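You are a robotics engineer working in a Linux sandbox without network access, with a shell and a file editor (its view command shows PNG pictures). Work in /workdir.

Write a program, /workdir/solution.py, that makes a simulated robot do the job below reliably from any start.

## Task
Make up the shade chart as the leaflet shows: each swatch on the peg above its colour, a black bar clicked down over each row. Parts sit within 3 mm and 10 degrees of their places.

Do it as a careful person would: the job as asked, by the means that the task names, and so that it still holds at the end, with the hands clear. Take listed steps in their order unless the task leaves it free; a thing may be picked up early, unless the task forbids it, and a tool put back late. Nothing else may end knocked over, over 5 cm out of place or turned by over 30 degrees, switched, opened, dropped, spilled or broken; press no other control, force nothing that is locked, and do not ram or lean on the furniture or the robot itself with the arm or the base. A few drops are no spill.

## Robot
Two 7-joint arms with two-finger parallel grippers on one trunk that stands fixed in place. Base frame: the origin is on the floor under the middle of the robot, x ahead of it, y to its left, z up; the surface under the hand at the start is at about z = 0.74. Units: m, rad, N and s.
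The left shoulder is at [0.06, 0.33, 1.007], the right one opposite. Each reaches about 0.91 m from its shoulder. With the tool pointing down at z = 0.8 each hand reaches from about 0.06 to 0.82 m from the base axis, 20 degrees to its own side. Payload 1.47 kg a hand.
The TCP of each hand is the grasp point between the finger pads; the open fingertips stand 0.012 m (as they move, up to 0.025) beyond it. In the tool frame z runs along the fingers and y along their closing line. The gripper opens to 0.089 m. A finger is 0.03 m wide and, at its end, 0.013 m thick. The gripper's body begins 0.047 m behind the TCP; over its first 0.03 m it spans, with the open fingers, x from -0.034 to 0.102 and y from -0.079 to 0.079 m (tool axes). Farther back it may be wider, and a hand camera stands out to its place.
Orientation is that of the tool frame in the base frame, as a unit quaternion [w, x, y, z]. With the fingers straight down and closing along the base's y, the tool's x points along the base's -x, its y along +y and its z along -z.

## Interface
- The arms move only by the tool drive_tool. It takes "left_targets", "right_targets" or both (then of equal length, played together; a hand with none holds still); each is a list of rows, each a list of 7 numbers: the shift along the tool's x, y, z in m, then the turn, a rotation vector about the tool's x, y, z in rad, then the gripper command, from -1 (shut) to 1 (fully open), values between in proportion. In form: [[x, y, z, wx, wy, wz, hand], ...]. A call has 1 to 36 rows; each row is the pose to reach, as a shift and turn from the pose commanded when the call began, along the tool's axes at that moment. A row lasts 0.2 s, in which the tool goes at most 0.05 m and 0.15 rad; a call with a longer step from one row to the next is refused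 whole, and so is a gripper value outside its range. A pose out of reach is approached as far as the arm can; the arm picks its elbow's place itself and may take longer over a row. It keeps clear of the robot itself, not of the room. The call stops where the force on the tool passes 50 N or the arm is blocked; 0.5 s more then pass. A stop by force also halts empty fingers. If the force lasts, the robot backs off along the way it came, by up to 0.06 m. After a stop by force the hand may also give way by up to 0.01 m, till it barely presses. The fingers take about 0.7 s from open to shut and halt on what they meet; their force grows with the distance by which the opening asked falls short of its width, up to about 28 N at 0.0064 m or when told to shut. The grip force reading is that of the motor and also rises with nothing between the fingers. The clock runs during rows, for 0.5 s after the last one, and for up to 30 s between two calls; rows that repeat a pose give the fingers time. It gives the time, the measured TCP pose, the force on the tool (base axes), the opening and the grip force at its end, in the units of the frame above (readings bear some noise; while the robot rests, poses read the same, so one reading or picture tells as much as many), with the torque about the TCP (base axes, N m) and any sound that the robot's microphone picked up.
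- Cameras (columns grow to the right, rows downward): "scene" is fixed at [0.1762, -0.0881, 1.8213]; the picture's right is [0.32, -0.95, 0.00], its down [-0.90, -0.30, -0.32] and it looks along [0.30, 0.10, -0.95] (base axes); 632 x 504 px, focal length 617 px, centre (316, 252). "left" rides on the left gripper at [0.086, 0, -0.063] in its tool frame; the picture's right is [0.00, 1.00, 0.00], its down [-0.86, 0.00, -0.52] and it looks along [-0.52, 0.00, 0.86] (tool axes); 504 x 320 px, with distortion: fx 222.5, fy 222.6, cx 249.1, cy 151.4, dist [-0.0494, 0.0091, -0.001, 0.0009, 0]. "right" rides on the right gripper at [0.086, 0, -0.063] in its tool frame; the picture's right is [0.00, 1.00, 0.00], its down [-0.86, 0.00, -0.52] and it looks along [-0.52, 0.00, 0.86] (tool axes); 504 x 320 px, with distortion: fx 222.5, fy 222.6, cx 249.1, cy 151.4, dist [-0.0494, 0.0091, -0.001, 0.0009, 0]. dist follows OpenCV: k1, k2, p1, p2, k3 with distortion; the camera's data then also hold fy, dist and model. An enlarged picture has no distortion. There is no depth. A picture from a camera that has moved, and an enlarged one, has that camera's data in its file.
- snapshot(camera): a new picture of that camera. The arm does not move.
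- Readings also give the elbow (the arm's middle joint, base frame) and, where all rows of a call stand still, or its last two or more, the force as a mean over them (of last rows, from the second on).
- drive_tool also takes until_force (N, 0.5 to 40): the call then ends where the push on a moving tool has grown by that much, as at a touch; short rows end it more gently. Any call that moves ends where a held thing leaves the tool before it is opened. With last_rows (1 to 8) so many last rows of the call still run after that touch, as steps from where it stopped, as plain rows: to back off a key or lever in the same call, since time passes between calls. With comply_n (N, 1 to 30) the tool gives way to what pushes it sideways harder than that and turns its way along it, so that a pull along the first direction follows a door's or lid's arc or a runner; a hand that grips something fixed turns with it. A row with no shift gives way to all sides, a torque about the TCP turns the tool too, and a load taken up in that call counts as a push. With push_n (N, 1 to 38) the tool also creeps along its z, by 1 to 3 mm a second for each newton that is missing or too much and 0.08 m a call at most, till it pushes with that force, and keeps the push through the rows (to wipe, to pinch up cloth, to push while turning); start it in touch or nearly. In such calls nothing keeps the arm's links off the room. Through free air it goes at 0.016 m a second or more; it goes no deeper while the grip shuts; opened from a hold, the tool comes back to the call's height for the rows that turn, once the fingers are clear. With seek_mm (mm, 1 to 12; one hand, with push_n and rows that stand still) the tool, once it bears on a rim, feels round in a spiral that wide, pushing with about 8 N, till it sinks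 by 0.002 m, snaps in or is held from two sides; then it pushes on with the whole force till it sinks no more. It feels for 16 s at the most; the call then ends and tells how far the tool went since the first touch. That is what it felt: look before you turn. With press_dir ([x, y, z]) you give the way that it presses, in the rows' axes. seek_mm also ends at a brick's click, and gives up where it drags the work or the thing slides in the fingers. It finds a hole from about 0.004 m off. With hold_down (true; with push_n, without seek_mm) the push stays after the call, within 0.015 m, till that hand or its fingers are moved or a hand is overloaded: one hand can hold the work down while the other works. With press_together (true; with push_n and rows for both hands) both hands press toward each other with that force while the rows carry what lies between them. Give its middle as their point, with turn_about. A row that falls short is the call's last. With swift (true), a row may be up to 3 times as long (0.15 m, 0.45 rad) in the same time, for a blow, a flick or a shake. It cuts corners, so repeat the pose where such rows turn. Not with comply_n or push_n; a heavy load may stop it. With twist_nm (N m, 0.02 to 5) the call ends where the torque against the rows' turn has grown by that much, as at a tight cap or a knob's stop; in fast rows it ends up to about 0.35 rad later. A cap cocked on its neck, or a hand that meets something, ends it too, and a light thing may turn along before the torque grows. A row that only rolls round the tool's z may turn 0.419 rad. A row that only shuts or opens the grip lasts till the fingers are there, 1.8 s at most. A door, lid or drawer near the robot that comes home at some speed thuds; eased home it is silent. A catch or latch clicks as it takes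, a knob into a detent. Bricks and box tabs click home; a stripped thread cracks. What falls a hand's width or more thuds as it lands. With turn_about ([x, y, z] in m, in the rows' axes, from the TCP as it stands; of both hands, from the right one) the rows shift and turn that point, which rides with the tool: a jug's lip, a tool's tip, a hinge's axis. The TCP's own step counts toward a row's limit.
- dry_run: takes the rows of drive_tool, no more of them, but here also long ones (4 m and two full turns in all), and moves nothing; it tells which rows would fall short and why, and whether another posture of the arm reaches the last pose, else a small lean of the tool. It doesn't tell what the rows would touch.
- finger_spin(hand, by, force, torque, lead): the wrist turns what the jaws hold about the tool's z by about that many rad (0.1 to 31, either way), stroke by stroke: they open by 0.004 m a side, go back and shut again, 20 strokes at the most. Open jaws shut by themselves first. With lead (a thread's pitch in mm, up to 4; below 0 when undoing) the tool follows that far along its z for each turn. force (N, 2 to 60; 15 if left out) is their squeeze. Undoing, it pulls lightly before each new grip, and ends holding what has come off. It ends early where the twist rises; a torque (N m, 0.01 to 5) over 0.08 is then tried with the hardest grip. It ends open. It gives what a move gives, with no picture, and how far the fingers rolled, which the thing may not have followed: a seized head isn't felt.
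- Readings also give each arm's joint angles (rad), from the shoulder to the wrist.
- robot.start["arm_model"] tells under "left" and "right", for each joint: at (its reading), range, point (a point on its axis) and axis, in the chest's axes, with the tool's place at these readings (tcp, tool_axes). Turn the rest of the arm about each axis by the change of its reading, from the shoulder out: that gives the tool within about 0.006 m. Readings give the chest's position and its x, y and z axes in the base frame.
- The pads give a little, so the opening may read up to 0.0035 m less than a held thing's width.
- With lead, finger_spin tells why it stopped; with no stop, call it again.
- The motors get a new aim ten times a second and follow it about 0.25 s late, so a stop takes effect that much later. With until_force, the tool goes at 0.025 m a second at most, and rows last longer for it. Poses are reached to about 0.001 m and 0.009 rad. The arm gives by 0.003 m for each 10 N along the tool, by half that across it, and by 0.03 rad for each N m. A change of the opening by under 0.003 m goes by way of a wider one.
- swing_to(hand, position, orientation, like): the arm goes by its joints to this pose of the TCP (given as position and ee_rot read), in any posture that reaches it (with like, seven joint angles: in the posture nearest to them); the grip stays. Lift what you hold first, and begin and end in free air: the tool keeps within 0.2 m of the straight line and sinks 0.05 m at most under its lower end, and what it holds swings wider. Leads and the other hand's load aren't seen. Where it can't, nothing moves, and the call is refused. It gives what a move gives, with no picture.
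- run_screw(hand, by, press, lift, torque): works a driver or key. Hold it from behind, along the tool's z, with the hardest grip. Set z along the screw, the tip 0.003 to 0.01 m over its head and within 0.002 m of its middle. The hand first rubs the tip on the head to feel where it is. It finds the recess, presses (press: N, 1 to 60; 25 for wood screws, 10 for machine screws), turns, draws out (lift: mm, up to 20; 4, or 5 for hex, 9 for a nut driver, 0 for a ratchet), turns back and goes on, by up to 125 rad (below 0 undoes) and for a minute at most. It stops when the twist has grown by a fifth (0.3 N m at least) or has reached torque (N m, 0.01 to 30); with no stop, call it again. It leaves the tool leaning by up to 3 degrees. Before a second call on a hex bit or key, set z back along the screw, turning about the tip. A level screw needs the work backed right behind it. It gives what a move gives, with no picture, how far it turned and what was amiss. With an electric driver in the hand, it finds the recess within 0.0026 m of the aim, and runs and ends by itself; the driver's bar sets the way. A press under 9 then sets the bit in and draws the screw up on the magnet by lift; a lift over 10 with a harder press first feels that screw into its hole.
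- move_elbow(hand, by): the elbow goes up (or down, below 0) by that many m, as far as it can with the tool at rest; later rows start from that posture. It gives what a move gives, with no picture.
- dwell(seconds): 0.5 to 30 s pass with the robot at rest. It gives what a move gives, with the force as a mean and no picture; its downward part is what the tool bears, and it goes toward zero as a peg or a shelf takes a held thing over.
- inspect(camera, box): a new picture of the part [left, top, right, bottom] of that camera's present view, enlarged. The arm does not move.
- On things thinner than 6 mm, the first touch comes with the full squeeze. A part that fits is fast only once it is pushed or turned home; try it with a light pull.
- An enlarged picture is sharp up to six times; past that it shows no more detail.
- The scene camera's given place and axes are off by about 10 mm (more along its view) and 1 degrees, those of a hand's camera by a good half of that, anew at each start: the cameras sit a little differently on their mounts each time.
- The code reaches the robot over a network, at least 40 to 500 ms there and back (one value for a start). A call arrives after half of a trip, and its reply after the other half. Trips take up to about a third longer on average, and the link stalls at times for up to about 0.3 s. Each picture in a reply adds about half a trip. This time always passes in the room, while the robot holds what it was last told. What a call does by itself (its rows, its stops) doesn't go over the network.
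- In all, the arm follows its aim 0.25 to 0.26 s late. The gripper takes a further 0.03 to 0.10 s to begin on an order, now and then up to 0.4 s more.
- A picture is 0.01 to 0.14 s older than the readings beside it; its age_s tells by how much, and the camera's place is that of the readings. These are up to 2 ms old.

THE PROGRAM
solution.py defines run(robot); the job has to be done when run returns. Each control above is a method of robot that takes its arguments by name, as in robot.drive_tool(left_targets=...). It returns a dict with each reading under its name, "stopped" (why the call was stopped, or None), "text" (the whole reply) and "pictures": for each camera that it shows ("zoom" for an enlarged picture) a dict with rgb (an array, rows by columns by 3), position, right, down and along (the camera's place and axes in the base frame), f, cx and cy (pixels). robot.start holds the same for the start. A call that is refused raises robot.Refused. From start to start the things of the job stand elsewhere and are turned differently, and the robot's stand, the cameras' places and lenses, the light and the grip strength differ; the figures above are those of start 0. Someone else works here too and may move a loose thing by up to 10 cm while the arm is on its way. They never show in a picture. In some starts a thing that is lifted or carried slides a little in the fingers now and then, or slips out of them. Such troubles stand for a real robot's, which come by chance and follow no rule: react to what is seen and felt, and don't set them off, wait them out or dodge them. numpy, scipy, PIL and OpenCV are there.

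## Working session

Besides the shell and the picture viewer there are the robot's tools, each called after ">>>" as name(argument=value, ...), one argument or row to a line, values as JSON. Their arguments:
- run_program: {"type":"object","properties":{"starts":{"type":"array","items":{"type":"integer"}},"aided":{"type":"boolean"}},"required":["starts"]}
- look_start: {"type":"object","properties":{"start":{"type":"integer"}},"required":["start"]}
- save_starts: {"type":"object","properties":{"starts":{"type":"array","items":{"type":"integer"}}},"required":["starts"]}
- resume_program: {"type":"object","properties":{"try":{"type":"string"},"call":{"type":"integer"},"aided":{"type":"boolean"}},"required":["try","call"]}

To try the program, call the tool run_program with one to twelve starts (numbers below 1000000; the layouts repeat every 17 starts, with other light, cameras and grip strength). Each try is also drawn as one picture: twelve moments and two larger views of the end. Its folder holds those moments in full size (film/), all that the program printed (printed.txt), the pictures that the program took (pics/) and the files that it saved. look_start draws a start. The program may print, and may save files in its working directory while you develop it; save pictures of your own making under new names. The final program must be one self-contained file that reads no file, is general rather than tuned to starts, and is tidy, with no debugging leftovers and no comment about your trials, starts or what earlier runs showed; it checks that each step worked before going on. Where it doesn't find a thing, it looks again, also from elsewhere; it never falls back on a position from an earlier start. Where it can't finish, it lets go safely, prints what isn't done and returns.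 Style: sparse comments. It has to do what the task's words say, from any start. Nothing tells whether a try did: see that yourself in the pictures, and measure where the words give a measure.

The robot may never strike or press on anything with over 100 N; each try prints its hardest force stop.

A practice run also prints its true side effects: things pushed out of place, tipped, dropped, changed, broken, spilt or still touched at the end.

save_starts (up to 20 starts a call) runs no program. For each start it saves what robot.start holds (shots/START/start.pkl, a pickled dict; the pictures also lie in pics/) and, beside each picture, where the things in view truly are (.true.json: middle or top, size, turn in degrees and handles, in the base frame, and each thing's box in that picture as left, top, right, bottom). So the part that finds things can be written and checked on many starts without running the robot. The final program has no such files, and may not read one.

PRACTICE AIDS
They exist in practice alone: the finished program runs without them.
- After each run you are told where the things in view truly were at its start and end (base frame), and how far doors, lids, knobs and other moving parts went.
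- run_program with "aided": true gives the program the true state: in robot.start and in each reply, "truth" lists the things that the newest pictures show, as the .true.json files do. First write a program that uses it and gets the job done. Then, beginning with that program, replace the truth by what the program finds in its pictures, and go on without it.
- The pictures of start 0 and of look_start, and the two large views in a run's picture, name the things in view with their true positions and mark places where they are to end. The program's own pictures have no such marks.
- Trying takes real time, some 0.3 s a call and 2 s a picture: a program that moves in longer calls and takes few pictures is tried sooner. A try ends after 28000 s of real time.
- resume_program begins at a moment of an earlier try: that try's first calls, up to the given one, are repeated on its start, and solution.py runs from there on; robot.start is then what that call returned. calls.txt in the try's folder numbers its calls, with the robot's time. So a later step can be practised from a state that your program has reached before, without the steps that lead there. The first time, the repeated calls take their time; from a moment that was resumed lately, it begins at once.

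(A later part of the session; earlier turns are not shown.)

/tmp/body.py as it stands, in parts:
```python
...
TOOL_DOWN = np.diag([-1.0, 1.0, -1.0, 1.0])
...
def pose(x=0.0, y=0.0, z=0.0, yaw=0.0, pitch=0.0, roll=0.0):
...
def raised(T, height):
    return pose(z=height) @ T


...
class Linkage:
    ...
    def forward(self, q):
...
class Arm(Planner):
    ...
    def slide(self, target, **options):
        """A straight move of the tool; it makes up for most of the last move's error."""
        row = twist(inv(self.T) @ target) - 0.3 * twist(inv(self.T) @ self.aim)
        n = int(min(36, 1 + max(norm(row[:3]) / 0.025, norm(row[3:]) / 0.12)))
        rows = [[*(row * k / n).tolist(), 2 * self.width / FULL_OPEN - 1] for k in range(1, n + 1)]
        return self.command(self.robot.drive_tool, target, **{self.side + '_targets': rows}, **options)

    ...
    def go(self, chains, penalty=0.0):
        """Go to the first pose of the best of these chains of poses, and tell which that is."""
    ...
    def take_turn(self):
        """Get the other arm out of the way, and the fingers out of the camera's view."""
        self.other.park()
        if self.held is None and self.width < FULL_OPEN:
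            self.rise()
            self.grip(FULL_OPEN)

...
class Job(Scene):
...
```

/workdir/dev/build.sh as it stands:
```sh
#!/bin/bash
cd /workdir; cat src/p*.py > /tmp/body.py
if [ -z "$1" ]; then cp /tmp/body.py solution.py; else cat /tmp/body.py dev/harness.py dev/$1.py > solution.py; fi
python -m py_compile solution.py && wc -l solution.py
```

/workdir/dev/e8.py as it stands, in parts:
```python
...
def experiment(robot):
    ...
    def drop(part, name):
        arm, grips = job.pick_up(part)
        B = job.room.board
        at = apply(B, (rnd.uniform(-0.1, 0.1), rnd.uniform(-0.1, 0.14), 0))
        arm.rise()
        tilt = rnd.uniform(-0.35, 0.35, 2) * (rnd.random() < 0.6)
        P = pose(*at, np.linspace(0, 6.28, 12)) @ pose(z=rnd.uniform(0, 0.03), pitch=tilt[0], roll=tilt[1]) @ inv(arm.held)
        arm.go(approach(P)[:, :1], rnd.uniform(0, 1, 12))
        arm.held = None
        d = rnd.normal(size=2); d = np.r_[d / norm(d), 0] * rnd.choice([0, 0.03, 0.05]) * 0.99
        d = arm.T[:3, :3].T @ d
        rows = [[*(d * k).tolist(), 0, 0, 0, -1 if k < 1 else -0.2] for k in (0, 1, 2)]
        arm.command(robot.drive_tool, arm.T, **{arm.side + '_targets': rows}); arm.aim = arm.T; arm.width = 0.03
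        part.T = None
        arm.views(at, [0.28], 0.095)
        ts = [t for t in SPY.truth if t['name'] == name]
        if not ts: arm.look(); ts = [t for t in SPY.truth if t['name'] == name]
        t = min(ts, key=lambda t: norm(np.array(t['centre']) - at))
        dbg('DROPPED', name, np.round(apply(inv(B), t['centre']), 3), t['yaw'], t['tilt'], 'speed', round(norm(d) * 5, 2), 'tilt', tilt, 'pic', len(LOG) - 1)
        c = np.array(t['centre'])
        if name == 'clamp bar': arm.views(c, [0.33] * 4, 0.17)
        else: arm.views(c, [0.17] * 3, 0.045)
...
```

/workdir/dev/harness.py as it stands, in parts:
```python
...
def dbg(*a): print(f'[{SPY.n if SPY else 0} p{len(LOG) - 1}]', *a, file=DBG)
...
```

>>> run_program(
  starts=[0,5,7,11,12],
  aided=true,
)

```text
start 0: the program ran to its end; ended at 219 s after 125 calls; force stops 0; side effects: none; picture: runs/017_start0/film.png
truly, at the start (base frame, m): shade board middle [0.504, -0.091, 0.759], turned -93.0 degrees; black swatch middle [0.775, 0.28, 0.746], turned 105.0 degrees; brown swatch middle [0.484, 0.096, 0.746], turned -176.0 degrees; beige swatch middle [0.398, 0.277, 0.746], turned -148.0 degrees; white swatch middle [0.636, 0.126, 0.746], turned -50.0 degrees; red swatch middle [0.528, 0.229, 0.746], turned -104.0 degrees; orange swatch middle [0.411, 0.369, 0.746], turned -77.0 degrees; yellow swatch middle [0.522, 0.295, 0.746], turned 91.0 degrees; pink swatch middle [0.618, 0.419, 0.746], turned -61.0 degrees; purple swatch middle [0.624, 0.221, 0.746], turned 88.0 degrees; blue swatch middle [0.637, 0.29, 0.746], turned -88.0 degrees; green swatch middle [0.746, 0.189, 0.746], turned -23.0 degrees; grey swatch middle [0.417, 0.095, 0.746], turned -34.0 degrees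; clamp bar middle [0.488, -0.278, 0.754], turned 3.0 degrees; clamp bar middle [0.49, -0.32, 0.754], turned 3.0 degrees; clamp bar middle [0.481, -0.433, 0.75], turned -144.0 degrees
truly, at the end (base frame, m): shade board middle [0.504, -0.091, 0.759], turned -93.0 degrees; black swatch middle [0.589, -0.027, 0.76], turned -94.0 degrees; brown swatch middle [0.586, -0.073, 0.76], turned -94.0 degrees; beige swatch middle [0.398, 0.277, 0.746], turned -148.0 degrees; white swatch middle [0.636, 0.126, 0.746], turned -50.0 degrees; orange swatch middle [0.411, 0.369, 0.746], turned -77.0 degrees; pink swatch middle [0.495, -0.16, 0.76], turned -93.0 degrees; purple swatch middle [0.624, 0.221, 0.746], turned 88.0 degrees; blue swatch middle [0.637, 0.29, 0.746], turned -88.0 degrees; green swatch middle [0.746, 0.189, 0.746], turned -23.0 degrees; grey swatch middle [0.417, 0.095, 0.746], turned -34.0 degrees; clamp bar middle [0.488, -0.278, 0.754], turned 3.0 degrees; clamp bar middle [0.49, -0.32, 0.754], turned 3.0 degrees; clamp bar middle [0.481, -0.433, 0.75], turned -144.0 degrees; shade chart leaflet middle [0.808, -0.114, 0.873], turned -87.0 degrees; teal lotion carton middle [0.53, -0.545, 0.749], turned -2.0 degrees
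  File "solution.py", line 1362, in wrapped
    r = f(self, *a, **k)
  File "solution.py", line 1162, in pick_up
    arm, grips, penalty = self.choose_grip(part)
                          ~~~~~~~~~~~~~~~~^^^^^^
  File "solution.py", line 1156, in choose_grip
    penalty += self.random.uniform(0, 0.25 * (part.attempts - 1), len(penalty))
               ~~~~~~~~~~~~~~~~~~~^^^^^^^^^^^^^^^^^^^^^^^^^^^^^^^^^^^^^^^^^^^^^
  File "numpy/random/_generator.pyx", line 1098, in numpy.random._generator.Generator.uniform
  File "numpy/random/_common.pyx", line 635, in numpy.random._common.cont
  File "numpy/random/_common.pyx", line 433, in numpy.random._common.check_constraint
ValueError: high - low < 0

t 218.5 cpu 66 calls 125 pics 34 attempts [1, 1, 0, 0, 0, 0, 0, 1, 0, 0, 0, 0, 0, 0, 0] []

start 5: the program ran to its end; ended at 182 s after 100 calls; force stops 0; side effects: none; picture: runs/017_start5/film.png
truly, at the start (base frame, m): shade board middle [0.564, -0.075, 0.759], turned 96.0 degrees; black swatch middle [0.437, 0.412, 0.746], turned 158.0 degrees; brown swatch middle [0.445, 0.116, 0.746], turned -58.0 degrees; beige swatch middle [0.509, 0.35, 0.746], turned 142.0 degrees; white swatch middle [0.619, 0.122, 0.746], turned -96.0 degrees; red swatch middle [0.537, 0.226, 0.746], turned 149.0 degrees; orange swatch middle [0.473, 0.245, 0.746], turned 9.0 degrees; yellow swatch middle [0.612, 0.299, 0.746], turned 78.0 degrees; pink swatch middle [0.395, 0.31, 0.746], turned 9.0 degrees; purple swatch middle [0.54, 0.422, 0.746], turned -96.0 degrees; blue swatch middle [0.771, 0.231, 0.746], turned 62.0 degrees; green swatch middle [0.695, 0.225, 0.746], turned 167.0 degrees; grey swatch middle [0.396, 0.188, 0.746], turned -118.0 degrees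; clamp bar middle [0.505, -0.406, 0.744], turned -169.0 degrees; clamp bar middle [0.588, -0.305, 0.754], turned 4.0 degrees; clamp bar middle [0.591, -0.347, 0.754], turned 4.0 degrees
truly, at the end (base frame, m): shade board middle [0.564, -0.075, 0.759], turned 96.0 degrees; black swatch middle [0.437, 0.412, 0.746], turned 158.0 degrees; brown swatch middle [0.445, 0.116, 0.746], turned -58.0 degrees; beige swatch middle [0.509, 0.35, 0.746], turned 142.0 degrees; white swatch middle [0.619, 0.122, 0.746], turned -96.0 degrees; red swatch middle [0.537, 0.226, 0.746], turned 149.0 degrees; orange swatch middle [0.473, 0.245, 0.746], turned 9.0 degrees; yellow swatch middle [0.612, 0.299, 0.746], turned 78.0 degrees; pink swatch middle [0.562, -0.006, 0.76], turned 96.0 degrees; purple swatch middle [0.54, 0.422, 0.746], turned -96.0 degrees; blue swatch middle [0.657, -0.089, 0.76], turned 96.0 degrees; green swatch middle [0.695, 0.225, 0.746], turned 167.0 degrees; grey swatch middle [0.396, 0.188, 0.746], turned -118.0 degrees; clamp bar middle [0.505, -0.406, 0.744], turned -169.0 degrees; clamp bar middle [0.588, -0.305, 0.754], turned 4.0 degrees; clamp bar middle [0.591, -0.347, 0.754], turned 4.0 degrees
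  File "solution.py", line 1362, in wrapped
    r = f(self, *a, **k)
  File "solution.py", line 1162, in pick_up
    arm, grips, penalty = self.choose_grip(part)
                          ~~~~~~~~~~~~~~~~^^^^^^
  File "solution.py", line 1156, in choose_grip
    penalty += self.random.uniform(0, 0.25 * (part.attempts - 1), len(penalty))
               ~~~~~~~~~~~~~~~~~~~^^^^^^^^^^^^^^^^^^^^^^^^^^^^^^^^^^^^^^^^^^^^^
  File "numpy/random/_generator.pyx", line 1098, in numpy.random._generator.Generator.uniform
  File "numpy/random/_common.pyx", line 635, in numpy.random._common.cont
  File "numpy/random/_common.pyx", line 433, in numpy.random._common.check_constraint
ValueError: high - low < 0

t 182.0 cpu 58 calls 100 pics 29 attempts [1, 0, 0, 0, 0, 0, 0, 1, 0, 1, 0, 0, 0, 0, 0] ['100:pick_up:something is in the way of the fingers']

start 7: the program ran to its end; ended at 227 s after 128 calls; force stops 0; side effects: none; picture: runs/017_start7/film.png
truly, at the start (base frame, m): shade board middle [0.52, 0.0, 0.759], turned -86.0 degrees; black swatch middle [0.41, 0.342, 0.746], turned 132.0 degrees; brown swatch middle [0.503, 0.235, 0.746], turned 131.0 degrees; beige swatch middle [0.319, 0.269, 0.746], turned -176.0 degrees; white swatch middle [0.668, 0.26, 0.746], turned -169.0 degrees; red swatch middle [0.51, 0.317, 0.746], turned 13.0 degrees; orange swatch middle [0.74, 0.404, 0.746], turned 95.0 degrees; yellow swatch middle [0.598, 0.311, 0.746], turned -121.0 degrees; pink swatch middle [0.592, 0.192, 0.746], turned -126.0 degrees; purple swatch middle [0.325, 0.183, 0.746], turned 174.0 degrees; blue swatch middle [0.411, 0.468, 0.746], turned 104.0 degrees; green swatch middle [0.539, 0.447, 0.746], turned 46.0 degrees; grey swatch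 middle [0.416, 0.252, 0.746], turned 98.0 degrees; clamp bar middle [0.456, -0.338, 0.744], turned -149.0 degrees; clamp bar middle [0.463, -0.223, 0.754], turned 180.0 degrees; clamp bar middle [0.48, -0.252, 0.754], turned 0.0 degrees
truly, at the end (base frame, m): shade board middle [0.52, 0.0, 0.759], turned -86.0 degrees; brown swatch middle [0.503, 0.235, 0.746], turned 131.0 degrees; beige swatch middle [0.341, 0.116, 0.746], turned 131.0 degrees; white swatch middle [0.668, 0.26, 0.746], turned -169.0 degrees; orange swatch middle [0.514, 0.023, 0.76], turned -86.0 degrees; yellow swatch middle [0.598, 0.311, 0.746], turned -121.0 degrees; pink swatch middle [0.592, 0.192, 0.746], turned -126.0 degrees; purple swatch middle [0.425, 0.063, 0.76], turned -86.0 degrees; blue swatch middle [0.411, 0.468, 0.746], turned 104.0 degrees; green swatch middle [0.539, 0.447, 0.746], turned 46.0 degrees; grey swatch middle [0.416, 0.252, 0.746], turned 98.0 degrees; clamp bar middle [0.456, -0.338, 0.744], turned -149.0 degrees; clamp bar middle [0.463, -0.223, 0.754], turned 180.0 degrees; clamp bar middle [0.48, -0.252, 0.754], turned 0.0 degrees; teal lotion carton middle [0.48, -0.445, 0.749], turned -2.0 degrees; pink mailer left inner wall middle [0.435, -0.544, 0.741], turned to -0.0 degrees (shut 90.0, open 0.0)
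truly, parts that move: pink mailer left inner wall turns from 90 (shut) to 0 (open) degrees: -0 at the start, -0 to -0 on the way, -0 at the end
  File "solution.py", line 1362, in wrapped
    r = f(self, *a, **k)
  File "solution.py", line 1162, in pick_up
    arm, grips, penalty = self.choose_grip(part)
                          ~~~~~~~~~~~~~~~~^^^^^^
  File "solution.py", line 1156, in choose_grip
    penalty += self.random.uniform(0, 0.25 * (part.attempts - 1), len(penalty))
               ~~~~~~~~~~~~~~~~~~~^^^^^^^^^^^^^^^^^^^^^^^^^^^^^^^^^^^^^^^^^^^^^
  File "numpy/random/_generator.pyx", line 1098, in numpy.random._generator.Generator.uniform
  File "numpy/random/_common.pyx", line 635, in numpy.random._common.cont
  File "numpy/random/_common.pyx", line 433, in numpy.random._common.check_constraint
ValueError: high - low < 0

t 226.3 cpu 61 calls 122 pics 28 attempts [0, 0, 1, 0, 0, 1, 0, 0, 1, 0, 0, 0, 0, 0, 0] ['87:set_down:the right arm cannot get there', '87:set_down:the right arm cannot get there']

start 11: the program ran to its end; ended at 231 s after 125 calls; force stops 0; side effects: none; picture: runs/017_start11/film.png
truly, at the start (base frame, m): shade board middle [0.601, -0.105, 0.759], turned -92.0 degrees; black swatch middle [0.47, 0.293, 0.746], turned -153.0 degrees; brown swatch middle [0.563, 0.097, 0.746], turned -86.0 degrees; beige swatch middle [0.464, 0.425, 0.746], turned -61.0 degrees; white swatch middle [0.643, 0.239, 0.746], turned -65.0 degrees; red swatch middle [0.661, 0.393, 0.746], turned -179.0 degrees; orange swatch middle [0.475, 0.104, 0.746], turned -116.0 degrees; yellow swatch middle [0.629, 0.162, 0.746], turned 46.0 degrees; pink swatch middle [0.846, 0.187, 0.746], turned -93.0 degrees; purple swatch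 middle [0.461, 0.225, 0.746], turned -92.0 degrees; blue swatch middle [0.568, 0.412, 0.746], turned 108.0 degrees; green swatch middle [0.794, 0.131, 0.746], turned -66.0 degrees; grey swatch middle [0.516, 0.169, 0.746], turned 100.0 degrees; clamp bar middle [0.549, -0.461, 0.744], turned 176.0 degrees; clamp bar middle [0.664, -0.314, 0.754], turned 174.0 degrees; clamp bar middle [0.528, -0.393, 0.744], turned 0.0 degrees
truly, at the end (base frame, m): shade board middle [0.601, -0.105, 0.759], turned -92.0 degrees; black swatch middle [0.685, -0.039, 0.76], turned -92.0 degrees; brown swatch middle [0.563, 0.097, 0.746], turned -86.0 degrees; beige swatch middle [0.464, 0.425, 0.746], turned -61.0 degrees; white swatch middle [0.643, 0.239, 0.746], turned -65.0 degrees; red swatch middle [0.661, 0.393, 0.746], turned -179.0 degrees; orange swatch middle [0.596, -0.081, 0.76], turned -92.0 degrees; yellow swatch middle [0.629, 0.162, 0.746], turned 46.0 degrees; pink swatch middle [0.846, 0.187, 0.746], turned -93.0 degrees; blue swatch middle [0.568, 0.412, 0.746], turned 108.0 degrees; green swatch middle [0.509, -0.124, 0.76], turned -92.0 degrees; clamp bar middle [0.549, -0.461, 0.744], turned 176.0 degrees; clamp bar middle [0.664, -0.314, 0.754], turned 174.0 degrees; clamp bar middle [0.528, -0.393, 0.744], turned 0.0 degrees; shade chart leaflet middle [0.939, -0.144, 0.873], turned -93.0 degrees; bar rest middle [0.672, -0.318, 0.745], turned -2.0 degrees
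  File "solution.py", line 1362, in wrapped
    r = f(self, *a, **k)
  File "solution.py", line 1162, in pick_up
    arm, grips, penalty = self.choose_grip(part)
                          ~~~~~~~~~~~~~~~~^^^^^^
  File "solution.py", line 1156, in choose_grip
    penalty += self.random.uniform(0, 0.25 * (part.attempts - 1), len(penalty))
               ~~~~~~~~~~~~~~~~~~~^^^^^^^^^^^^^^^^^^^^^^^^^^^^^^^^^^^^^^^^^^^^^
  File "numpy/random/_generator.pyx", line 1098, in numpy.random._generator.Generator.uniform
  File "numpy/random/_common.pyx", line 635, in numpy.random._common.cont
  File "numpy/random/_common.pyx", line 433, in numpy.random._common.check_constraint
ValueError: high - low < 0

t 231.0 cpu 61 calls 125 pics 33 attempts [1, 0, 0, 0, 0, 1, 0, 0, 0, 0, 1, 0, 0, 0, 0] []

start 12: the program ran to its end; ended at 276 s after 136 calls; force stops 0; side effects: none; picture: runs/017_start12/film.png
truly, at the start (base frame, m): shade board middle [0.518, -0.092, 0.759], turned -91.0 degrees; black swatch middle [0.443, 0.177, 0.746], turned 49.0 degrees; brown swatch middle [0.689, 0.352, 0.746], turned -60.0 degrees; beige swatch middle [0.361, 0.141, 0.746], turned 2.0 degrees; white swatch middle [0.53, 0.094, 0.746], turned 145.0 degrees; red swatch middle [0.723, 0.144, 0.746], turned 170.0 degrees; orange swatch middle [0.561, 0.372, 0.746], turned 121.0 degrees; yellow swatch middle [0.553, 0.191, 0.746], turned -6.0 degrees; pink swatch middle [0.465, 0.089, 0.746], turned 12.0 degrees; purple swatch middle [0.62, 0.072, 0.746], turned -87.0 degrees; blue swatch middle [0.412, 0.373, 0.746], turned -114.0 degrees; green swatch middle [0.721, 0.074, 0.746], turned -85.0 degrees; grey swatch middle [0.743, 0.235, 0.746], turned 165.0 degrees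; clamp bar middle [0.471, -0.274, 0.754], turned 5.0 degrees; clamp bar middle [0.475, -0.316, 0.754], turned 5.0 degrees; clamp bar middle [0.693, -0.421, 0.744], turned 30.0 degrees
truly, at the end (base frame, m): shade board middle [0.591, -0.103, 0.759], turned -90.0 degrees; black swatch middle [0.673, -0.035, 0.76], turned -90.0 degrees; brown swatch middle [0.689, 0.352, 0.746], turned -60.0 degrees; beige swatch middle [0.361, 0.141, 0.746], turned 2.0 degrees; white swatch middle [0.53, 0.094, 0.746], turned 145.0 degrees; red swatch middle [0.723, 0.144, 0.746], turned 170.0 degrees; orange swatch middle [0.561, 0.372, 0.746], turned 121.0 degrees; yellow swatch middle [0.587, -0.126, 0.76], turned -91.0 degrees; pink swatch middle [0.465, 0.089, 0.746], turned 12.0 degrees; purple swatch middle [0.501, -0.034, 0.76], turned -90.0 degrees; blue swatch middle [0.412, 0.373, 0.746], turned -114.0 degrees; green swatch middle [0.721, 0.074, 0.746], turned -85.0 degrees; grey swatch middle [0.743, 0.235, 0.746], turned 165.0 degrees; clamp bar middle [0.471, -0.274, 0.754], turned 5.0 degrees; clamp bar middle [0.475, -0.316, 0.754], turned 5.0 degrees; clamp bar middle [0.693, -0.421, 0.744], turned 30.0 degrees
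  File "solution.py", line 1362, in wrapped
    r = f(self, *a, **k)
  File "solution.py", line 1162, in pick_up
    arm, grips, penalty = self.choose_grip(part)
                          ~~~~~~~~~~~~~~~~^^^^^^
  File "solution.py", line 1156, in choose_grip
    penalty += self.random.uniform(0, 0.25 * (part.attempts - 1), len(penalty))
               ~~~~~~~~~~~~~~~~~~~^^^^^^^^^^^^^^^^^^^^^^^^^^^^^^^^^^^^^^^^^^^^^
  File "numpy/random/_generator.pyx", line 1098, in numpy.random._generator.Generator.uniform
  File "numpy/random/_common.pyx", line 635, in numpy.random._common.cont
  File "numpy/random/_common.pyx", line 433, in numpy.random._common.check_constraint
ValueError: high - low < 0

t 275.5 cpu 75 calls 136 pics 39 attempts [1, 0, 0, 0, 0, 0, 1, 0, 1, 0, 0, 0, 0, 0, 0] []
```

```bash
cd /workdir && grep -h DROPPED runs/017_start*/debug.txt | cut -c1-140
```

```text
(no output)
```

```bash
cd /workdir && grep -B5 -A3 TROUBLE runs/017_start5/debug.txt | cut -c1-200 | head -12; grep -B5 -A8 TROUBLE runs/017_start7/debug.txt | cut -c1-200 | head -24; sed -i 's/        arm, grips = job.pick_up(part)/        part.attempts = 1; arm, grips = job.pick_up(part)/' dev/e8.py; dev/build.sh e8
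```

```text
[96 p27] --- done True
[96 p27] === swatch 1 attempt 1 t=171.9
[98 p28]   fit measure<pick_up q 1.00 shift [ 0.4  0.3 -0.3] [ 0.  -0.5 -0. ] true black d [-0.8  0.9  0.5] yaw -1.6 tilt 0
[100 p28] NOTE drive_tool ['slide', 'descend', 'pick_up'] ['the left forearm leant on something, up to 30 N', 'stopped in row 3 (left hand): the arm was blocked (forearm on something outside); the com
[100 p28]   descend pick_up to 27.8 F [ 0.9  0.1 -0.2] off [ -0.3 -11.4] 
[100 p28] TROUBLE in pick_up Trouble something is in the way of the fingers
[100 p28] let_go
[100 p28] --- done False
[100 p28] Traceback (most recent call last):
[78 p22] picked right exact True opening 0.016 held [-14.9   0.   28.1] lean 53 cam side -0.6
[78 p22] set_down
[86 p22] REFUSED swing_to it found no way there; nothing moved {'hand': 'right', 'position': [0.3145426599408825, 0.12035171314433757, 0.8512707433100637], 'orientation': [0.2430634046844633, 0.841692
[86 p22] REFUSED swing_to it found no way there; nothing moved {'hand': 'right', 'position': [0.31853841723331855, 0.1418322550405595, 0.8363579067326641], 'orientation': [0.2904691502717607, 0.744184
[87 p22] REFUSED swing_to it found no way there; nothing moved {'hand': 'right', 'position': [0.3252319988200405, 0.15113669539009547, 0.8374181142081937], 'orientation': [0.1669734511121894, 0.887552
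[87 p22] TROUBLE in set_down NoWay the right arm cannot get there
[87 p22] let_go
[87 p22] set_down
[87 p22] REFUSED swing_to it found no way there; nothing moved {'hand': 'right', 'position': [0.3196152406099457, 0.1384800701594993, 0.8415182325253687], 'orientation': [0.1892622329987024, 0.8733503
[87 p22] REFUSED swing_to it found no way there; nothing moved {'hand': 'right', 'position': [0.3171229264683868, 0.14189833164178067, 0.8408379229911089], 'orientation': [0.17129153842661876, 0.86989
[87 p22] REFUSED swing_to it found no way there; nothing moved {'hand': 'right', 'position': [0.31481420839923757, 0.13942507165891804, 0.8428599456761069], 'orientation': [0.2062516888884902, 0.87046
[87 p22] TROUBLE in set_down NoWay the right arm cannot get there
[90 p22]   descend let_go to -62.4 F [-0.6  0.7 -0.6] off [-1.6 -0.8] 
[93 p22] NOTE drive_tool ['slide', 'rise', 'release'] ['right hand out of reach, approached as far as the arm can: row 1 (row 1: the arm would meet the other arm; short by 0.018 m and 0.0 rad)'] 
[93 p22] --- done False
[93 p22] === swatch 6 attempt 1 t=186.4
[97 p23]   fit measure<pick_up q 0.95 shift [-0.7 -0.2  0.5] [ 0.1  0.2 -0.6] true orange d [ 0.1  1.  -0.6] yaw -1.1 tilt 0
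[102 p23]   descend pick_up to -0.4 F [ 0.7 -0.7 -0.1] off [-0.7 -0.3] 
[103 p23] picked left exact True opening 0.0161 held [ 3.2  0.  26.8] lean 0 cam side -1.0
[103 p23] put_on
1433 solution.py
```

>>> run_program(
  starts=[0,7,11,15],
  aided=true,
)

```text
start 0: the program ran to its end; ended at 656 s after 428 calls; force stops 0; side effects: shade bar1 on the floor; picture: runs/018_start0/film.png
truly, at the start (base frame, m): shade board middle [0.504, -0.091, 0.759], turned -93.0 degrees; black swatch middle [0.775, 0.28, 0.746], turned 105.0 degrees; brown swatch middle [0.484, 0.096, 0.746], turned -176.0 degrees; beige swatch middle [0.398, 0.277, 0.746], turned -148.0 degrees; white swatch middle [0.636, 0.126, 0.746], turned -50.0 degrees; red swatch middle [0.528, 0.229, 0.746], turned -104.0 degrees; orange swatch middle [0.411, 0.369, 0.746], turned -77.0 degrees; yellow swatch middle [0.522, 0.295, 0.746], turned 91.0 degrees; pink swatch middle [0.618, 0.419, 0.746], turned -61.0 degrees; purple swatch middle [0.624, 0.221, 0.746], turned 88.0 degrees; blue swatch middle [0.637, 0.29, 0.746], turned -88.0 degrees; green swatch middle [0.746, 0.189, 0.746], turned -23.0 degrees; grey swatch middle [0.417, 0.095, 0.746], turned -34.0 degrees; clamp bar middle [0.488, -0.278, 0.754], turned 3.0 degrees; clamp bar middle [0.49, -0.32, 0.754], turned 3.0 degrees; clamp bar middle [0.481, -0.433, 0.75], turned -144.0 degrees
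truly, at the end (base frame, m): shade board middle [0.504, -0.091, 0.759], turned -93.0 degrees; black swatch middle [0.589, -0.025, 0.76], turned -99.0 degrees; brown swatch middle [0.586, -0.074, 0.76], turned -90.0 degrees; beige swatch middle [0.542, -0.155, 0.76], turned -165.0 degrees; white swatch middle [0.501, -0.222, 0.753], turned -167.0 degrees; red swatch middle [0.604, -0.051, 0.76], turned 87.0 degrees; orange swatch middle [0.509, -0.089, 0.76], turned 92.0 degrees; yellow swatch middle [0.362, -0.162, 0.758], turned -148.0 degrees; pink swatch middle [0.495, -0.16, 0.76], turned -94.0 degrees; purple swatch middle [0.578, -0.009, 0.763], turned 151.0 degrees; blue swatch middle [0.594, -0.025, 0.772], turned -13.0 degrees; green swatch middle [0.495, -0.051, 0.76], turned -104.0 degrees; grey swatch middle [0.571, -0.197, 0.76], turned -66.0 degrees; clamp bar middle [0.449, -0.063, 0.773], turned 95.0 degrees; clamp bar middle [0.5, 0.037, 0.758], turned 37.0 degrees; teal lotion carton middle [0.53, -0.545, 0.749], turned -2.0 degrees
t 656.3 cpu 99 calls 427 pics 101 attempts [1, 1, 1, 1, 1, 1, 1, 1, 1, 1, 1, 1, 1, 1, 1] []

start 7: the program ran to its end; ended at 670 s after 406 calls; force stops 0; side effects: none; picture: runs/018_start7/film.png
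truly, at the start (base frame, m): shade board middle [0.52, 0.0, 0.759], turned -86.0 degrees; black swatch middle [0.41, 0.342, 0.746], turned 132.0 degrees; brown swatch middle [0.503, 0.235, 0.746], turned 131.0 degrees; beige swatch middle [0.319, 0.269, 0.746], turned -176.0 degrees; white swatch middle [0.668, 0.26, 0.746], turned -169.0 degrees; red swatch middle [0.51, 0.317, 0.746], turned 13.0 degrees; orange swatch middle [0.74, 0.404, 0.746], turned 95.0 degrees; yellow swatch middle [0.598, 0.311, 0.746], turned -121.0 degrees; pink swatch middle [0.592, 0.192, 0.746], turned -126.0 degrees; purple swatch middle [0.325, 0.183, 0.746], turned 174.0 degrees; blue swatch middle [0.411, 0.468, 0.746], turned 104.0 degrees; green swatch middle [0.539, 0.447, 0.746], turned 46.0 degrees; grey swatch middle [0.416, 0.252, 0.746], turned 98.0 degrees; clamp bar middle [0.456, -0.338, 0.744], turned -149.0 degrees; clamp bar middle [0.463, -0.223, 0.754], turned 180.0 degrees; clamp bar middle [0.48, -0.252, 0.754], turned 0.0 degrees
truly, at the end (base frame, m): shade board middle [0.444, -0.011, 0.759], turned -94.0 degrees; black swatch middle [0.516, 0.062, 0.76], turned -89.0 degrees; brown swatch middle [0.401, 0.019, 0.762], turned -162.0 degrees; beige swatch middle [0.523, -0.039, 0.76], turned -95.0 degrees; white swatch middle [0.549, -0.07, 0.76], turned 86.0 degrees; red swatch middle [0.406, -0.035, 0.76], turned -52.0 degrees; orange swatch middle [0.442, 0.013, 0.76], turned -95.0 degrees; yellow swatch middle [0.33, -0.026, 0.76], turned -93.0 degrees; pink swatch middle [0.355, -0.084, 0.76], turned -111.0 degrees; purple swatch middle [0.359, 0.064, 0.76], turned -94.0 degrees; blue swatch middle [0.537, 0.151, 0.744], turned -142.0 degrees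; green swatch middle [0.373, 0.032, 0.764], turned -58.0 degrees; grey swatch middle [0.395, 0.081, 0.763], turned -99.0 degrees; clamp bar middle [0.483, 0.132, 0.761], turned -156.0 degrees; clamp bar middle [0.463, -0.222, 0.754], turned 180.0 degrees; clamp bar middle [0.48, -0.252, 0.754], turned 0.0 degrees
t 669.4 cpu 112 calls 403 pics 95 attempts [1, 1, 1, 1, 1, 1, 1, 1, 1, 1, 1, 1, 1, 1, 1] ['392:pick_up:something is in the way of the fingers', '400:pick_up:something is in the way of the fingers']

start 11: the program ran to its end; ended at 703 s after 424 calls; force stops 0; side effects: none; picture: runs/018_start11/film.png
truly, at the start (base frame, m): shade board middle [0.601, -0.105, 0.759], turned -92.0 degrees; black swatch middle [0.47, 0.293, 0.746], turned -153.0 degrees; brown swatch middle [0.563, 0.097, 0.746], turned -86.0 degrees; beige swatch middle [0.464, 0.425, 0.746], turned -61.0 degrees; white swatch middle [0.643, 0.239, 0.746], turned -65.0 degrees; red swatch middle [0.661, 0.393, 0.746], turned -179.0 degrees; orange swatch middle [0.475, 0.104, 0.746], turned -116.0 degrees; yellow swatch middle [0.629, 0.162, 0.746], turned 46.0 degrees; pink swatch middle [0.846, 0.187, 0.746], turned -93.0 degrees; purple swatch middle [0.461, 0.225, 0.746], turned -92.0 degrees; blue swatch middle [0.568, 0.412, 0.746], turned 108.0 degrees; green swatch middle [0.794, 0.131, 0.746], turned -66.0 degrees; grey swatch middle [0.516, 0.169, 0.746], turned 100.0 degrees; clamp bar middle [0.549, -0.461, 0.744], turned 176.0 degrees; clamp bar middle [0.664, -0.314, 0.754], turned 174.0 degrees; clamp bar middle [0.528, -0.393, 0.744], turned 0.0 degrees
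truly, at the end (base frame, m): shade board middle [0.601, -0.105, 0.759], turned -92.0 degrees; black swatch middle [0.684, -0.039, 0.76], turned -91.0 degrees; brown swatch middle [0.576, -0.076, 0.763], turned -112.0 degrees; beige swatch middle [0.464, 0.425, 0.746], turned -61.0 degrees; white swatch middle [0.447, -0.149, 0.756], turned -94.0 degrees; red swatch middle [0.473, -0.185, 0.76], turned 177.0 degrees; orange swatch middle [0.597, -0.082, 0.76], turned -92.0 degrees; yellow swatch middle [0.625, -0.152, 0.76], turned -63.0 degrees; pink swatch middle [0.491, -0.071, 0.758], turned -130.0 degrees; purple swatch middle [0.659, 0.059, 0.746], turned 135.0 degrees; blue swatch middle [0.501, 0.085, 0.746], turned 60.0 degrees; green swatch middle [0.509, -0.123, 0.76], turned -93.0 degrees; grey swatch middle [0.575, -0.16, 0.763], turned 100.0 degrees; clamp bar middle [0.651, 0.014, 0.76], turned 150.0 degrees; clamp bar middle [0.6, -0.056, 0.758], turned 171.0 degrees; clamp bar middle [0.51, -0.075, 0.767], turned 85.0 degrees
t 702.7 cpu 102 calls 424 pics 97 attempts [1, 1, 1, 1, 1, 1, 1, 1, 1, 1, 1, 1, 1, 1, 1] ['176:pick_up:the right arm cannot get there']

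start 15: the program ran to its end; ended at 628 s after 417 calls; force stops 0; side effects: none; picture: runs/018_start15/film.png
truly, at the start (base frame, m): shade board middle [0.554, -0.097, 0.759], turned -89.0 degrees; black swatch middle [0.384, 0.372, 0.746], turned 65.0 degrees; brown swatch middle [0.658, 0.169, 0.746], turned 15.0 degrees; beige swatch middle [0.479, 0.082, 0.746], turned 126.0 degrees; white swatch middle [0.574, 0.136, 0.746], turned -56.0 degrees; red swatch middle [0.759, 0.211, 0.746], turned 108.0 degrees; orange swatch middle [0.763, 0.329, 0.746], turned 70.0 degrees; yellow swatch middle [0.466, 0.361, 0.746], turned -23.0 degrees; pink swatch middle [0.531, 0.235, 0.746], turned -4.0 degrees; purple swatch middle [0.44, 0.166, 0.746], turned -13.0 degrees; blue swatch middle [0.658, 0.259, 0.746], turned 176.0 degrees; green swatch middle [0.571, 0.402, 0.746], turned -101.0 degrees; grey swatch middle [0.451, 0.274, 0.746], turned -173.0 degrees; clamp bar middle [0.634, -0.437, 0.744], turned 1.0 degrees; clamp bar middle [0.535, -0.308, 0.754], turned -6.0 degrees; clamp bar middle [0.532, -0.375, 0.751], turned -173.0 degrees
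truly, at the end (base frame, m): shade board middle [0.554, -0.097, 0.759], turned -89.0 degrees; black swatch middle [0.547, -0.042, 0.758], turned -124.0 degrees; brown swatch middle [0.635, -0.074, 0.76], turned -90.0 degrees; beige swatch middle [0.499, -0.27, 0.752], turned 43.0 degrees; white swatch middle [0.49, -0.059, 0.758], turned 49.0 degrees; red swatch middle [0.525, -0.196, 0.758], turned -112.0 degrees; orange swatch middle [0.548, -0.074, 0.76], turned -89.0 degrees; yellow swatch middle [0.549, -0.122, 0.76], turned -85.0 degrees; pink swatch middle [0.592, -0.091, 0.76], turned 4.0 degrees; purple swatch middle [0.593, -0.023, 0.76], turned -12.0 degrees; blue swatch middle [0.44, -0.073, 0.76], turned 149.0 degrees; green swatch middle [0.45, 0.092, 0.746], turned -90.0 degrees; grey swatch middle [0.534, -0.098, 0.76], turned 85.0 degrees; clamp bar middle [0.623, 0.022, 0.759], turned -99.0 degrees; clamp bar middle [0.522, 0.032, 0.759], turned 55.0 degrees; clamp bar middle [0.636, -0.182, 0.758], turned 177.0 degrees
t 628.2 cpu 95 calls 417 pics 96 attempts [1, 1, 1, 1, 1, 1, 1, 1, 1, 1, 1, 1, 1, 1, 1] []
```

```bash
cd /workdir && grep DROPPED runs/018_start*/debug.txt | cut -c10-160 | sed 's/debug.txt//; s/DROPPED//'
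```

```text
start0/:[141 p35]  beige swatch [ 0.042 -0.061  0.006] -165.0 0 speed 0.15 tilt [ 0. -0.] pic 35
start0/:[164 p40]  white swatch [ 0.007 -0.13  -0.001] -172.0 153 speed 0.0 tilt [ 0.1072 -0.065 ] pic 40
start0/:[187 p45]  red swatch [0.099 0.047 0.006] 84.0 0 speed 0.15 tilt [ 0.0656 -0.15  ] pic 45
start0/:[212 p50]  orange swatch [0.005 0.003 0.006] 92.0 0 speed 0.15 tilt [0.1614 0.3045] pic 50
start0/:[236 p55]  yellow swatch [-0.123 -0.08   0.004] -143.0 172 speed 0.0 tilt [-0.3336 -0.1759] pic 55
start0/:[257 p60]  purple swatch [0.076 0.075 0.011] 172.0 172 speed 0.0 tilt [-0.0015 -0.2516] pic 60
start0/:[282 p65]  blue swatch [0.086 0.073 0.019] -15.0 20 speed 0.15 tilt [-0.2957 -0.1867] pic 65
start0/:[309 p70]  green swatch [-0.011  0.04   0.006] -104.0 0 speed 0.0 tilt [-0.2613 -0.3149] pic 70
start0/:[333 p75]  grey swatch [ 0.073 -0.101  0.006] -66.0 0 speed 0.25 tilt [-0.0423 -0.2836] pic 75
start0/:[370 p84]  clamp bar [-0.011  0.129  0.004] 37.0 168 speed 0.25 tilt [0.1537 0.2569] pic 84
start0/:[393 p90]  clamp bar [-0.056  0.026  0.019] 95.0 12 speed 0.25 tilt [0. 0.] pic 90
start0/:[417 p96]  clamp bar [-0.056  0.026  0.019] 95.0 12 speed 0.15 tilt [0. 0.] pic 96
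start11/:[167 p40]  brown swatch [-0.021  0.033  0.009] -122.0 174 speed 0.0 tilt [0. 0.] pic 40
start11/:[191 p45]  white swatch [-0.132 -0.044  0.004] 9.0 172 speed 0.25 tilt [-0. -0.] pic 45
start11/:[216 p50]  red swatch [-0.123 -0.087  0.006] 177.0 0 speed 0.15 tilt [0.28  0.178] pic 50
start11/:[240 p55]  yellow swatch [ 0.025 -0.045  0.006] -59.0 0 speed 0.0 tilt [ 0.1788 -0.3363] pic 55
start11/:[267 p60]  pink swatch [-0.101  0.029  0.004] -164.0 172 speed 0.15 tilt [-0.0488 -0.2793] pic 60
start11/:[290 p65]  purple swatch [ 0.052  0.165 -0.008] 135.0 0 speed 0.0 tilt [-0. -0.] pic 65
start11/:[336 p71]  grey swatch [-0.022 -0.057  0.009] 100.0 6 speed 0.0 tilt [-0.2937 -0.1331] pic 71
start11/:[369 p80]  clamp bar [-0.002  0.048  0.004] 171.0 0 speed 0.0 tilt [-0.2422  0.0215] pic 80
start11/:[392 p86]  clamp bar [0.046 0.12  0.006] 150.0 166 speed 0.0 tilt [ 0. -0.] pic 86
start11/:[415 p92]  clamp bar [-0.091  0.025  0.013] 85.0 0 speed 0.25 tilt [-0.  0.] pic 92
start15/:[135 p34]  black swatch [-0.004  0.055  0.004] -123.0 172 speed 0.25 tilt [0. 0.] pic 34
start15/:[159 p39]  beige swatch [-0.057 -0.172 -0.002] 44.0 16 speed 0.25 tilt [ 0.236  -0.2156] pic 39
start15/:[188 p44]  white swatch [-0.063  0.04   0.004] 50.0 169 speed 0.0 tilt [-0. -0.] pic 44
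start15/:[214 p49]  red swatch [-0.028 -0.093  0.004] -117.0 172 speed 0.25 tilt [0. 0.] pic 49
start15/:[238 p54]  pink swatch [0.041 0.006 0.006] 4.0 0 speed 0.0 tilt [-0. -0.] pic 54
start15/:[261 p59]  purple swatch [0.043 0.075 0.006] -26.0 0 speed 0.25 tilt [0. 0.] pic 59
start15/:[284 p64]  blue swatch [-0.113  0.026  0.006] 149.0 0 speed 0.25 tilt [0.2303 0.0027] pic 64
start15/:[329 p70]  grey swatch [-0.019  0.     0.006] 85.0 0 speed 0.25 tilt [0. 0.] pic 70
start15/:[361 p79]  clamp bar [-0.03   0.13   0.005] 55.0 9 speed 0.0 tilt [ 0.0161 -0.2855] pic 79
start15/:[384 p85]  clamp bar [ 0.082 -0.085  0.004] 177.0 180 speed 0.0 tilt [0.0239 0.3286] pic 85
start15/:[408 p91]  clamp bar [0.071 0.119 0.005] -99.0 4 speed 0.25 tilt [-0.3339  0.1353] pic 91
start7/:[154 p39]  black swatch [0.067 0.077 0.007] -89.0 0 speed 0.15 tilt [-0.1775  0.0167] pic 39
start7/:[177 p44]  brown swatch [-0.045  0.027  0.009] -160.0 17 speed 0.25 tilt [0. 0.] pic 44
start7/:[200 p49]  white swatch [ 0.109 -0.052  0.007] 86.0 0 speed 0.15 tilt [ 0. -0.] pic 49
start7/:[223 p54]  red swatch [-0.036 -0.027  0.007] -52.0 0 speed 0.0 tilt [0.1747 0.1195] pic 54
start7/:[246 p59]  yellow swatch [-0.112 -0.024  0.007] -93.0 0 speed 0.15 tilt [-0.  0.] pic 59
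start7/:[270 p64]  pink swatch [-0.083 -0.08   0.007] -111.0 0 speed 0.0 tilt [ 0.2155 -0.3165] pic 64
start7/:[294 p69]  blue swatch [ 0.081  0.168 -0.009] -142.0 172 speed 0.0 tilt [-0. -0.] pic 69
start7/:[319 p74]  green swatch [-0.073  0.037  0.011] -58.0 17 speed 0.0 tilt [ 0.1707 -0.1545] pic 74
start7/:[345 p79]  grey swatch [-0.056  0.09   0.01 ] -87.0 28 speed 0.0 tilt [-0.3159  0.1845] pic 79
start7/:[378 p88]  clamp bar [0.029 0.145 0.008] -156.0 170 speed 0.15 tilt [-0.  0.] pic 88
```

```bash
cd /workdir && grep -E "wall|leant" runs/017_start5/debug.txt | cut -c1-420; grep -c leant runs/*/debug.txt | grep -v ":0"; cat > solution.py <<'E'
import numpy as np
def run(robot):
    s = robot.start
    print(s['left_joint angles'], s['left_position'], s['left_elbow'], s['left_ee_rot'])
    for k in range(3):
        r = robot.drive_tool(left_targets=[[0, 0, 0.0, 0, 0, 0, -0.3]]) if k == 0 else robot.drive_tool(left_targets=[[0, 0, 0.01, 0, 0, 0, -0.3]], until_force=3)
        print(r['left_joint angles'], r['left_position'], r['left_elbow'], r['stopped'])
E
sed -n 96,101p runs/017_start5/calls.txt
```

```text
[25 p10] wall 0.498 leaflet [ 0.7808 -0.0361  0.74  ] 0.01
[100 p28] NOTE drive_tool ['slide', 'descend', 'pick_up'] ['the left forearm leant on something, up to 30 N', 'stopped in row 3 (left hand): the arm was blocked (forearm on something outside); the commanded pose is now the measured one'] stopped in row 3 (left hand): the arm was blocked (forearm on something outside); the commanded pose is now the measured one
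runs/010_start0/debug.txt:1
runs/017_start5/debug.txt:1
96 172.0 s inspect
97 177.2 s swing_to
98 177.3 s inspect
99 178.7 s drive_tool
100 182.0 s drive_tool
```

>>> resume_program(
  try="017_start5",
  call=97,
)

```text
start 5: the program ran to its end; ended at 178 s after 3 calls; force stops 0; side effects: none; picture: runs/019_start5/film.png
truly, at the start (base frame, m): shade board middle [0.564, -0.075, 0.759], turned 96.0 degrees; black swatch middle [0.437, 0.412, 0.746], turned 158.0 degrees; brown swatch middle [0.445, 0.116, 0.746], turned -58.0 degrees; beige swatch middle [0.509, 0.35, 0.746], turned 142.0 degrees; white swatch middle [0.619, 0.122, 0.746], turned -96.0 degrees; red swatch middle [0.537, 0.226, 0.746], turned 149.0 degrees; orange swatch middle [0.473, 0.245, 0.746], turned 9.0 degrees; yellow swatch middle [0.612, 0.299, 0.746], turned 78.0 degrees; pink swatch middle [0.395, 0.31, 0.746], turned 9.0 degrees; purple swatch middle [0.54, 0.422, 0.746], turned -96.0 degrees; blue swatch middle [0.771, 0.231, 0.746], turned 62.0 degrees; green swatch middle [0.695, 0.225, 0.746], turned 167.0 degrees; grey swatch middle [0.396, 0.188, 0.746], turned -118.0 degrees; clamp bar middle [0.505, -0.406, 0.744], turned -169.0 degrees; clamp bar middle [0.588, -0.305, 0.754], turned 4.0 degrees; clamp bar middle [0.591, -0.347, 0.754], turned 4.0 degrees
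truly, at the end (base frame, m): shade board middle [0.564, -0.075, 0.759], turned 96.0 degrees; black swatch middle [0.437, 0.412, 0.746], turned 158.0 degrees; brown swatch middle [0.445, 0.116, 0.746], turned -58.0 degrees; beige swatch middle [0.509, 0.35, 0.746], turned 142.0 degrees; white swatch middle [0.619, 0.122, 0.746], turned -96.0 degrees; red swatch middle [0.537, 0.226, 0.746], turned 149.0 degrees; orange swatch middle [0.473, 0.245, 0.746], turned 9.0 degrees; yellow swatch middle [0.612, 0.299, 0.746], turned 78.0 degrees; pink swatch middle [0.563, -0.006, 0.76], turned 96.0 degrees; purple swatch middle [0.54, 0.422, 0.746], turned -96.0 degrees; blue swatch middle [0.656, -0.089, 0.76], turned 96.0 degrees; green swatch middle [0.695, 0.225, 0.746], turned 167.0 degrees; grey swatch middle [0.396, 0.188, 0.746], turned -118.0 degrees; clamp bar middle [0.505, -0.406, 0.744], turned -169.0 degrees; clamp bar middle [0.588, -0.305, 0.754], turned 4.0 degrees; clamp bar middle [0.591, -0.347, 0.754], turned 4.0 degrees
[-1.326, -0.265, 1.189, 2.564, 0.382, 0.712, -2.372] [0.4266, 0.3888, 0.8367] [0.0966, 0.2607, 1.2949] [0.001, -0.571, 0.821, 0.0]
[-1.326, -0.265, 1.189, 2.564, 0.38, 0.712, -2.37] [0.4267, 0.3887, 0.8367] [0.0966, 0.2607, 1.2949] None
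[-1.363, -0.222, 1.232, 2.576, 0.342, 0.667, -2.337] [0.4267, 0.3874, 0.8265] [0.0993, 0.2733, 1.2967] None
[-1.424, -0.164, 1.29, 2.583, 0.274, 0.62, -2.288] [0.427, 0.3891, 0.8166] [0.1057, 0.29, 1.2982] None
```

```bash
cd /workdir && cat > dev/e9.py <<'E'
def experiment(robot):
    job = Job(robot); rnd = np.random.default_rng(1); out = []
    job.room.wall = 0.55
    for arm in job.arms:
        arm.take_turn()
        for x, y, lean in [(0.43, 0.3, 0), (0.3, 0.25, 0), (0.6, 0.3, 0), (0.7, 0.25, 0.6), (0.45, 0.1, 0), (0.6, -0.05, 0.3), (0.35, 0.05, 0), (0.5, 0.3, -0.3)]:
            y = y * arm.linkage.outward
            P = pose(x, y, 0.86, rnd.uniform(-3, 3) if lean == 0 else 0, -lean) @ TOOL_DOWN
            try: arm.go(P[None, None])
            except NoWay: dbg('noway', x, y); continue
            sw = lambda: round(float(arm.linkage.forward(arm.q[None])[2][0, 3, 2]), 2)
            s = [sw()]; q0 = arm.q
            for k in range(12):
                arm.slide(raised(P, 0.03 * (1 - k % 2)), until_force=5); s.append(sw())
            dbg(arm.side, x, y, lean, s, np.round(q0, 2), np.round(arm.q, 2))
E
dev/build.sh e9
```

```text
1408 solution.py
```

>>> run_program(
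  starts=[6],
)

```text
start 6: the program ran to its end; ended at 359 s after 185 calls; force stops 0; side effects: none; picture: runs/020_start6/film.png
truly, at the start (base frame, m): shade board middle [0.57, 0.0, 0.759], turned -89.0 degrees; black swatch middle [0.696, 0.433, 0.746], turned 162.0 degrees; brown swatch middle [0.373, -0.003, 0.746], turned 20.0 degrees; beige swatch middle [0.358, 0.138, 0.746], turned -2.0 degrees; white swatch middle [0.62, 0.156, 0.746], turned -94.0 degrees; red swatch middle [0.507, 0.213, 0.746], turned -131.0 degrees; orange swatch middle [0.602, 0.356, 0.746], turned -103.0 degrees; yellow swatch middle [0.789, 0.248, 0.746], turned -109.0 degrees; pink swatch middle [0.659, 0.264, 0.746], turned 79.0 degrees; purple swatch middle [0.689, 0.325, 0.746], turned 96.0 degrees; blue swatch middle [0.506, 0.448, 0.746], turned -140.0 degrees; green swatch middle [0.724, 0.18, 0.746], turned -92.0 degrees; grey swatch middle [0.404, 0.265, 0.746], turned -36.0 degrees; clamp bar middle [0.562, -0.205, 0.754], turned 176.0 degrees; clamp bar middle [0.602, -0.257, 0.754], turned 4.0 degrees; clamp bar middle [0.514, -0.384, 0.744], turned -18.0 degrees
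truly, at the end (base frame, m): shade board middle [0.57, 0.0, 0.759], turned -89.0 degrees; black swatch middle [0.696, 0.433, 0.746], turned 162.0 degrees; brown swatch middle [0.373, -0.003, 0.746], turned 20.0 degrees; beige swatch middle [0.358, 0.138, 0.746], turned -2.0 degrees; white swatch middle [0.62, 0.156, 0.746], turned -94.0 degrees; red swatch middle [0.507, 0.213, 0.746], turned -131.0 degrees; orange swatch middle [0.602, 0.356, 0.746], turned -103.0 degrees; yellow swatch middle [0.789, 0.248, 0.746], turned -109.0 degrees; pink swatch middle [0.659, 0.264, 0.746], turned 79.0 degrees; purple swatch middle [0.689, 0.325, 0.746], turned 96.0 degrees; blue swatch middle [0.506, 0.448, 0.746], turned -140.0 degrees; green swatch middle [0.724, 0.18, 0.746], turned -92.0 degrees; grey swatch middle [0.404, 0.265, 0.746], turned -36.0 degrees; clamp bar middle [0.562, -0.205, 0.754], turned 176.0 degrees; clamp bar middle [0.602, -0.257, 0.754], turned 4.0 degrees; clamp bar middle [0.514, -0.384, 0.744], turned -18.0 degrees
t 359.1 cpu 9 calls 185 pics 0 attempts [0, 0, 0, 0, 0, 0, 0, 0, 0, 0, 0, 0, 0, 0, 0] []
```

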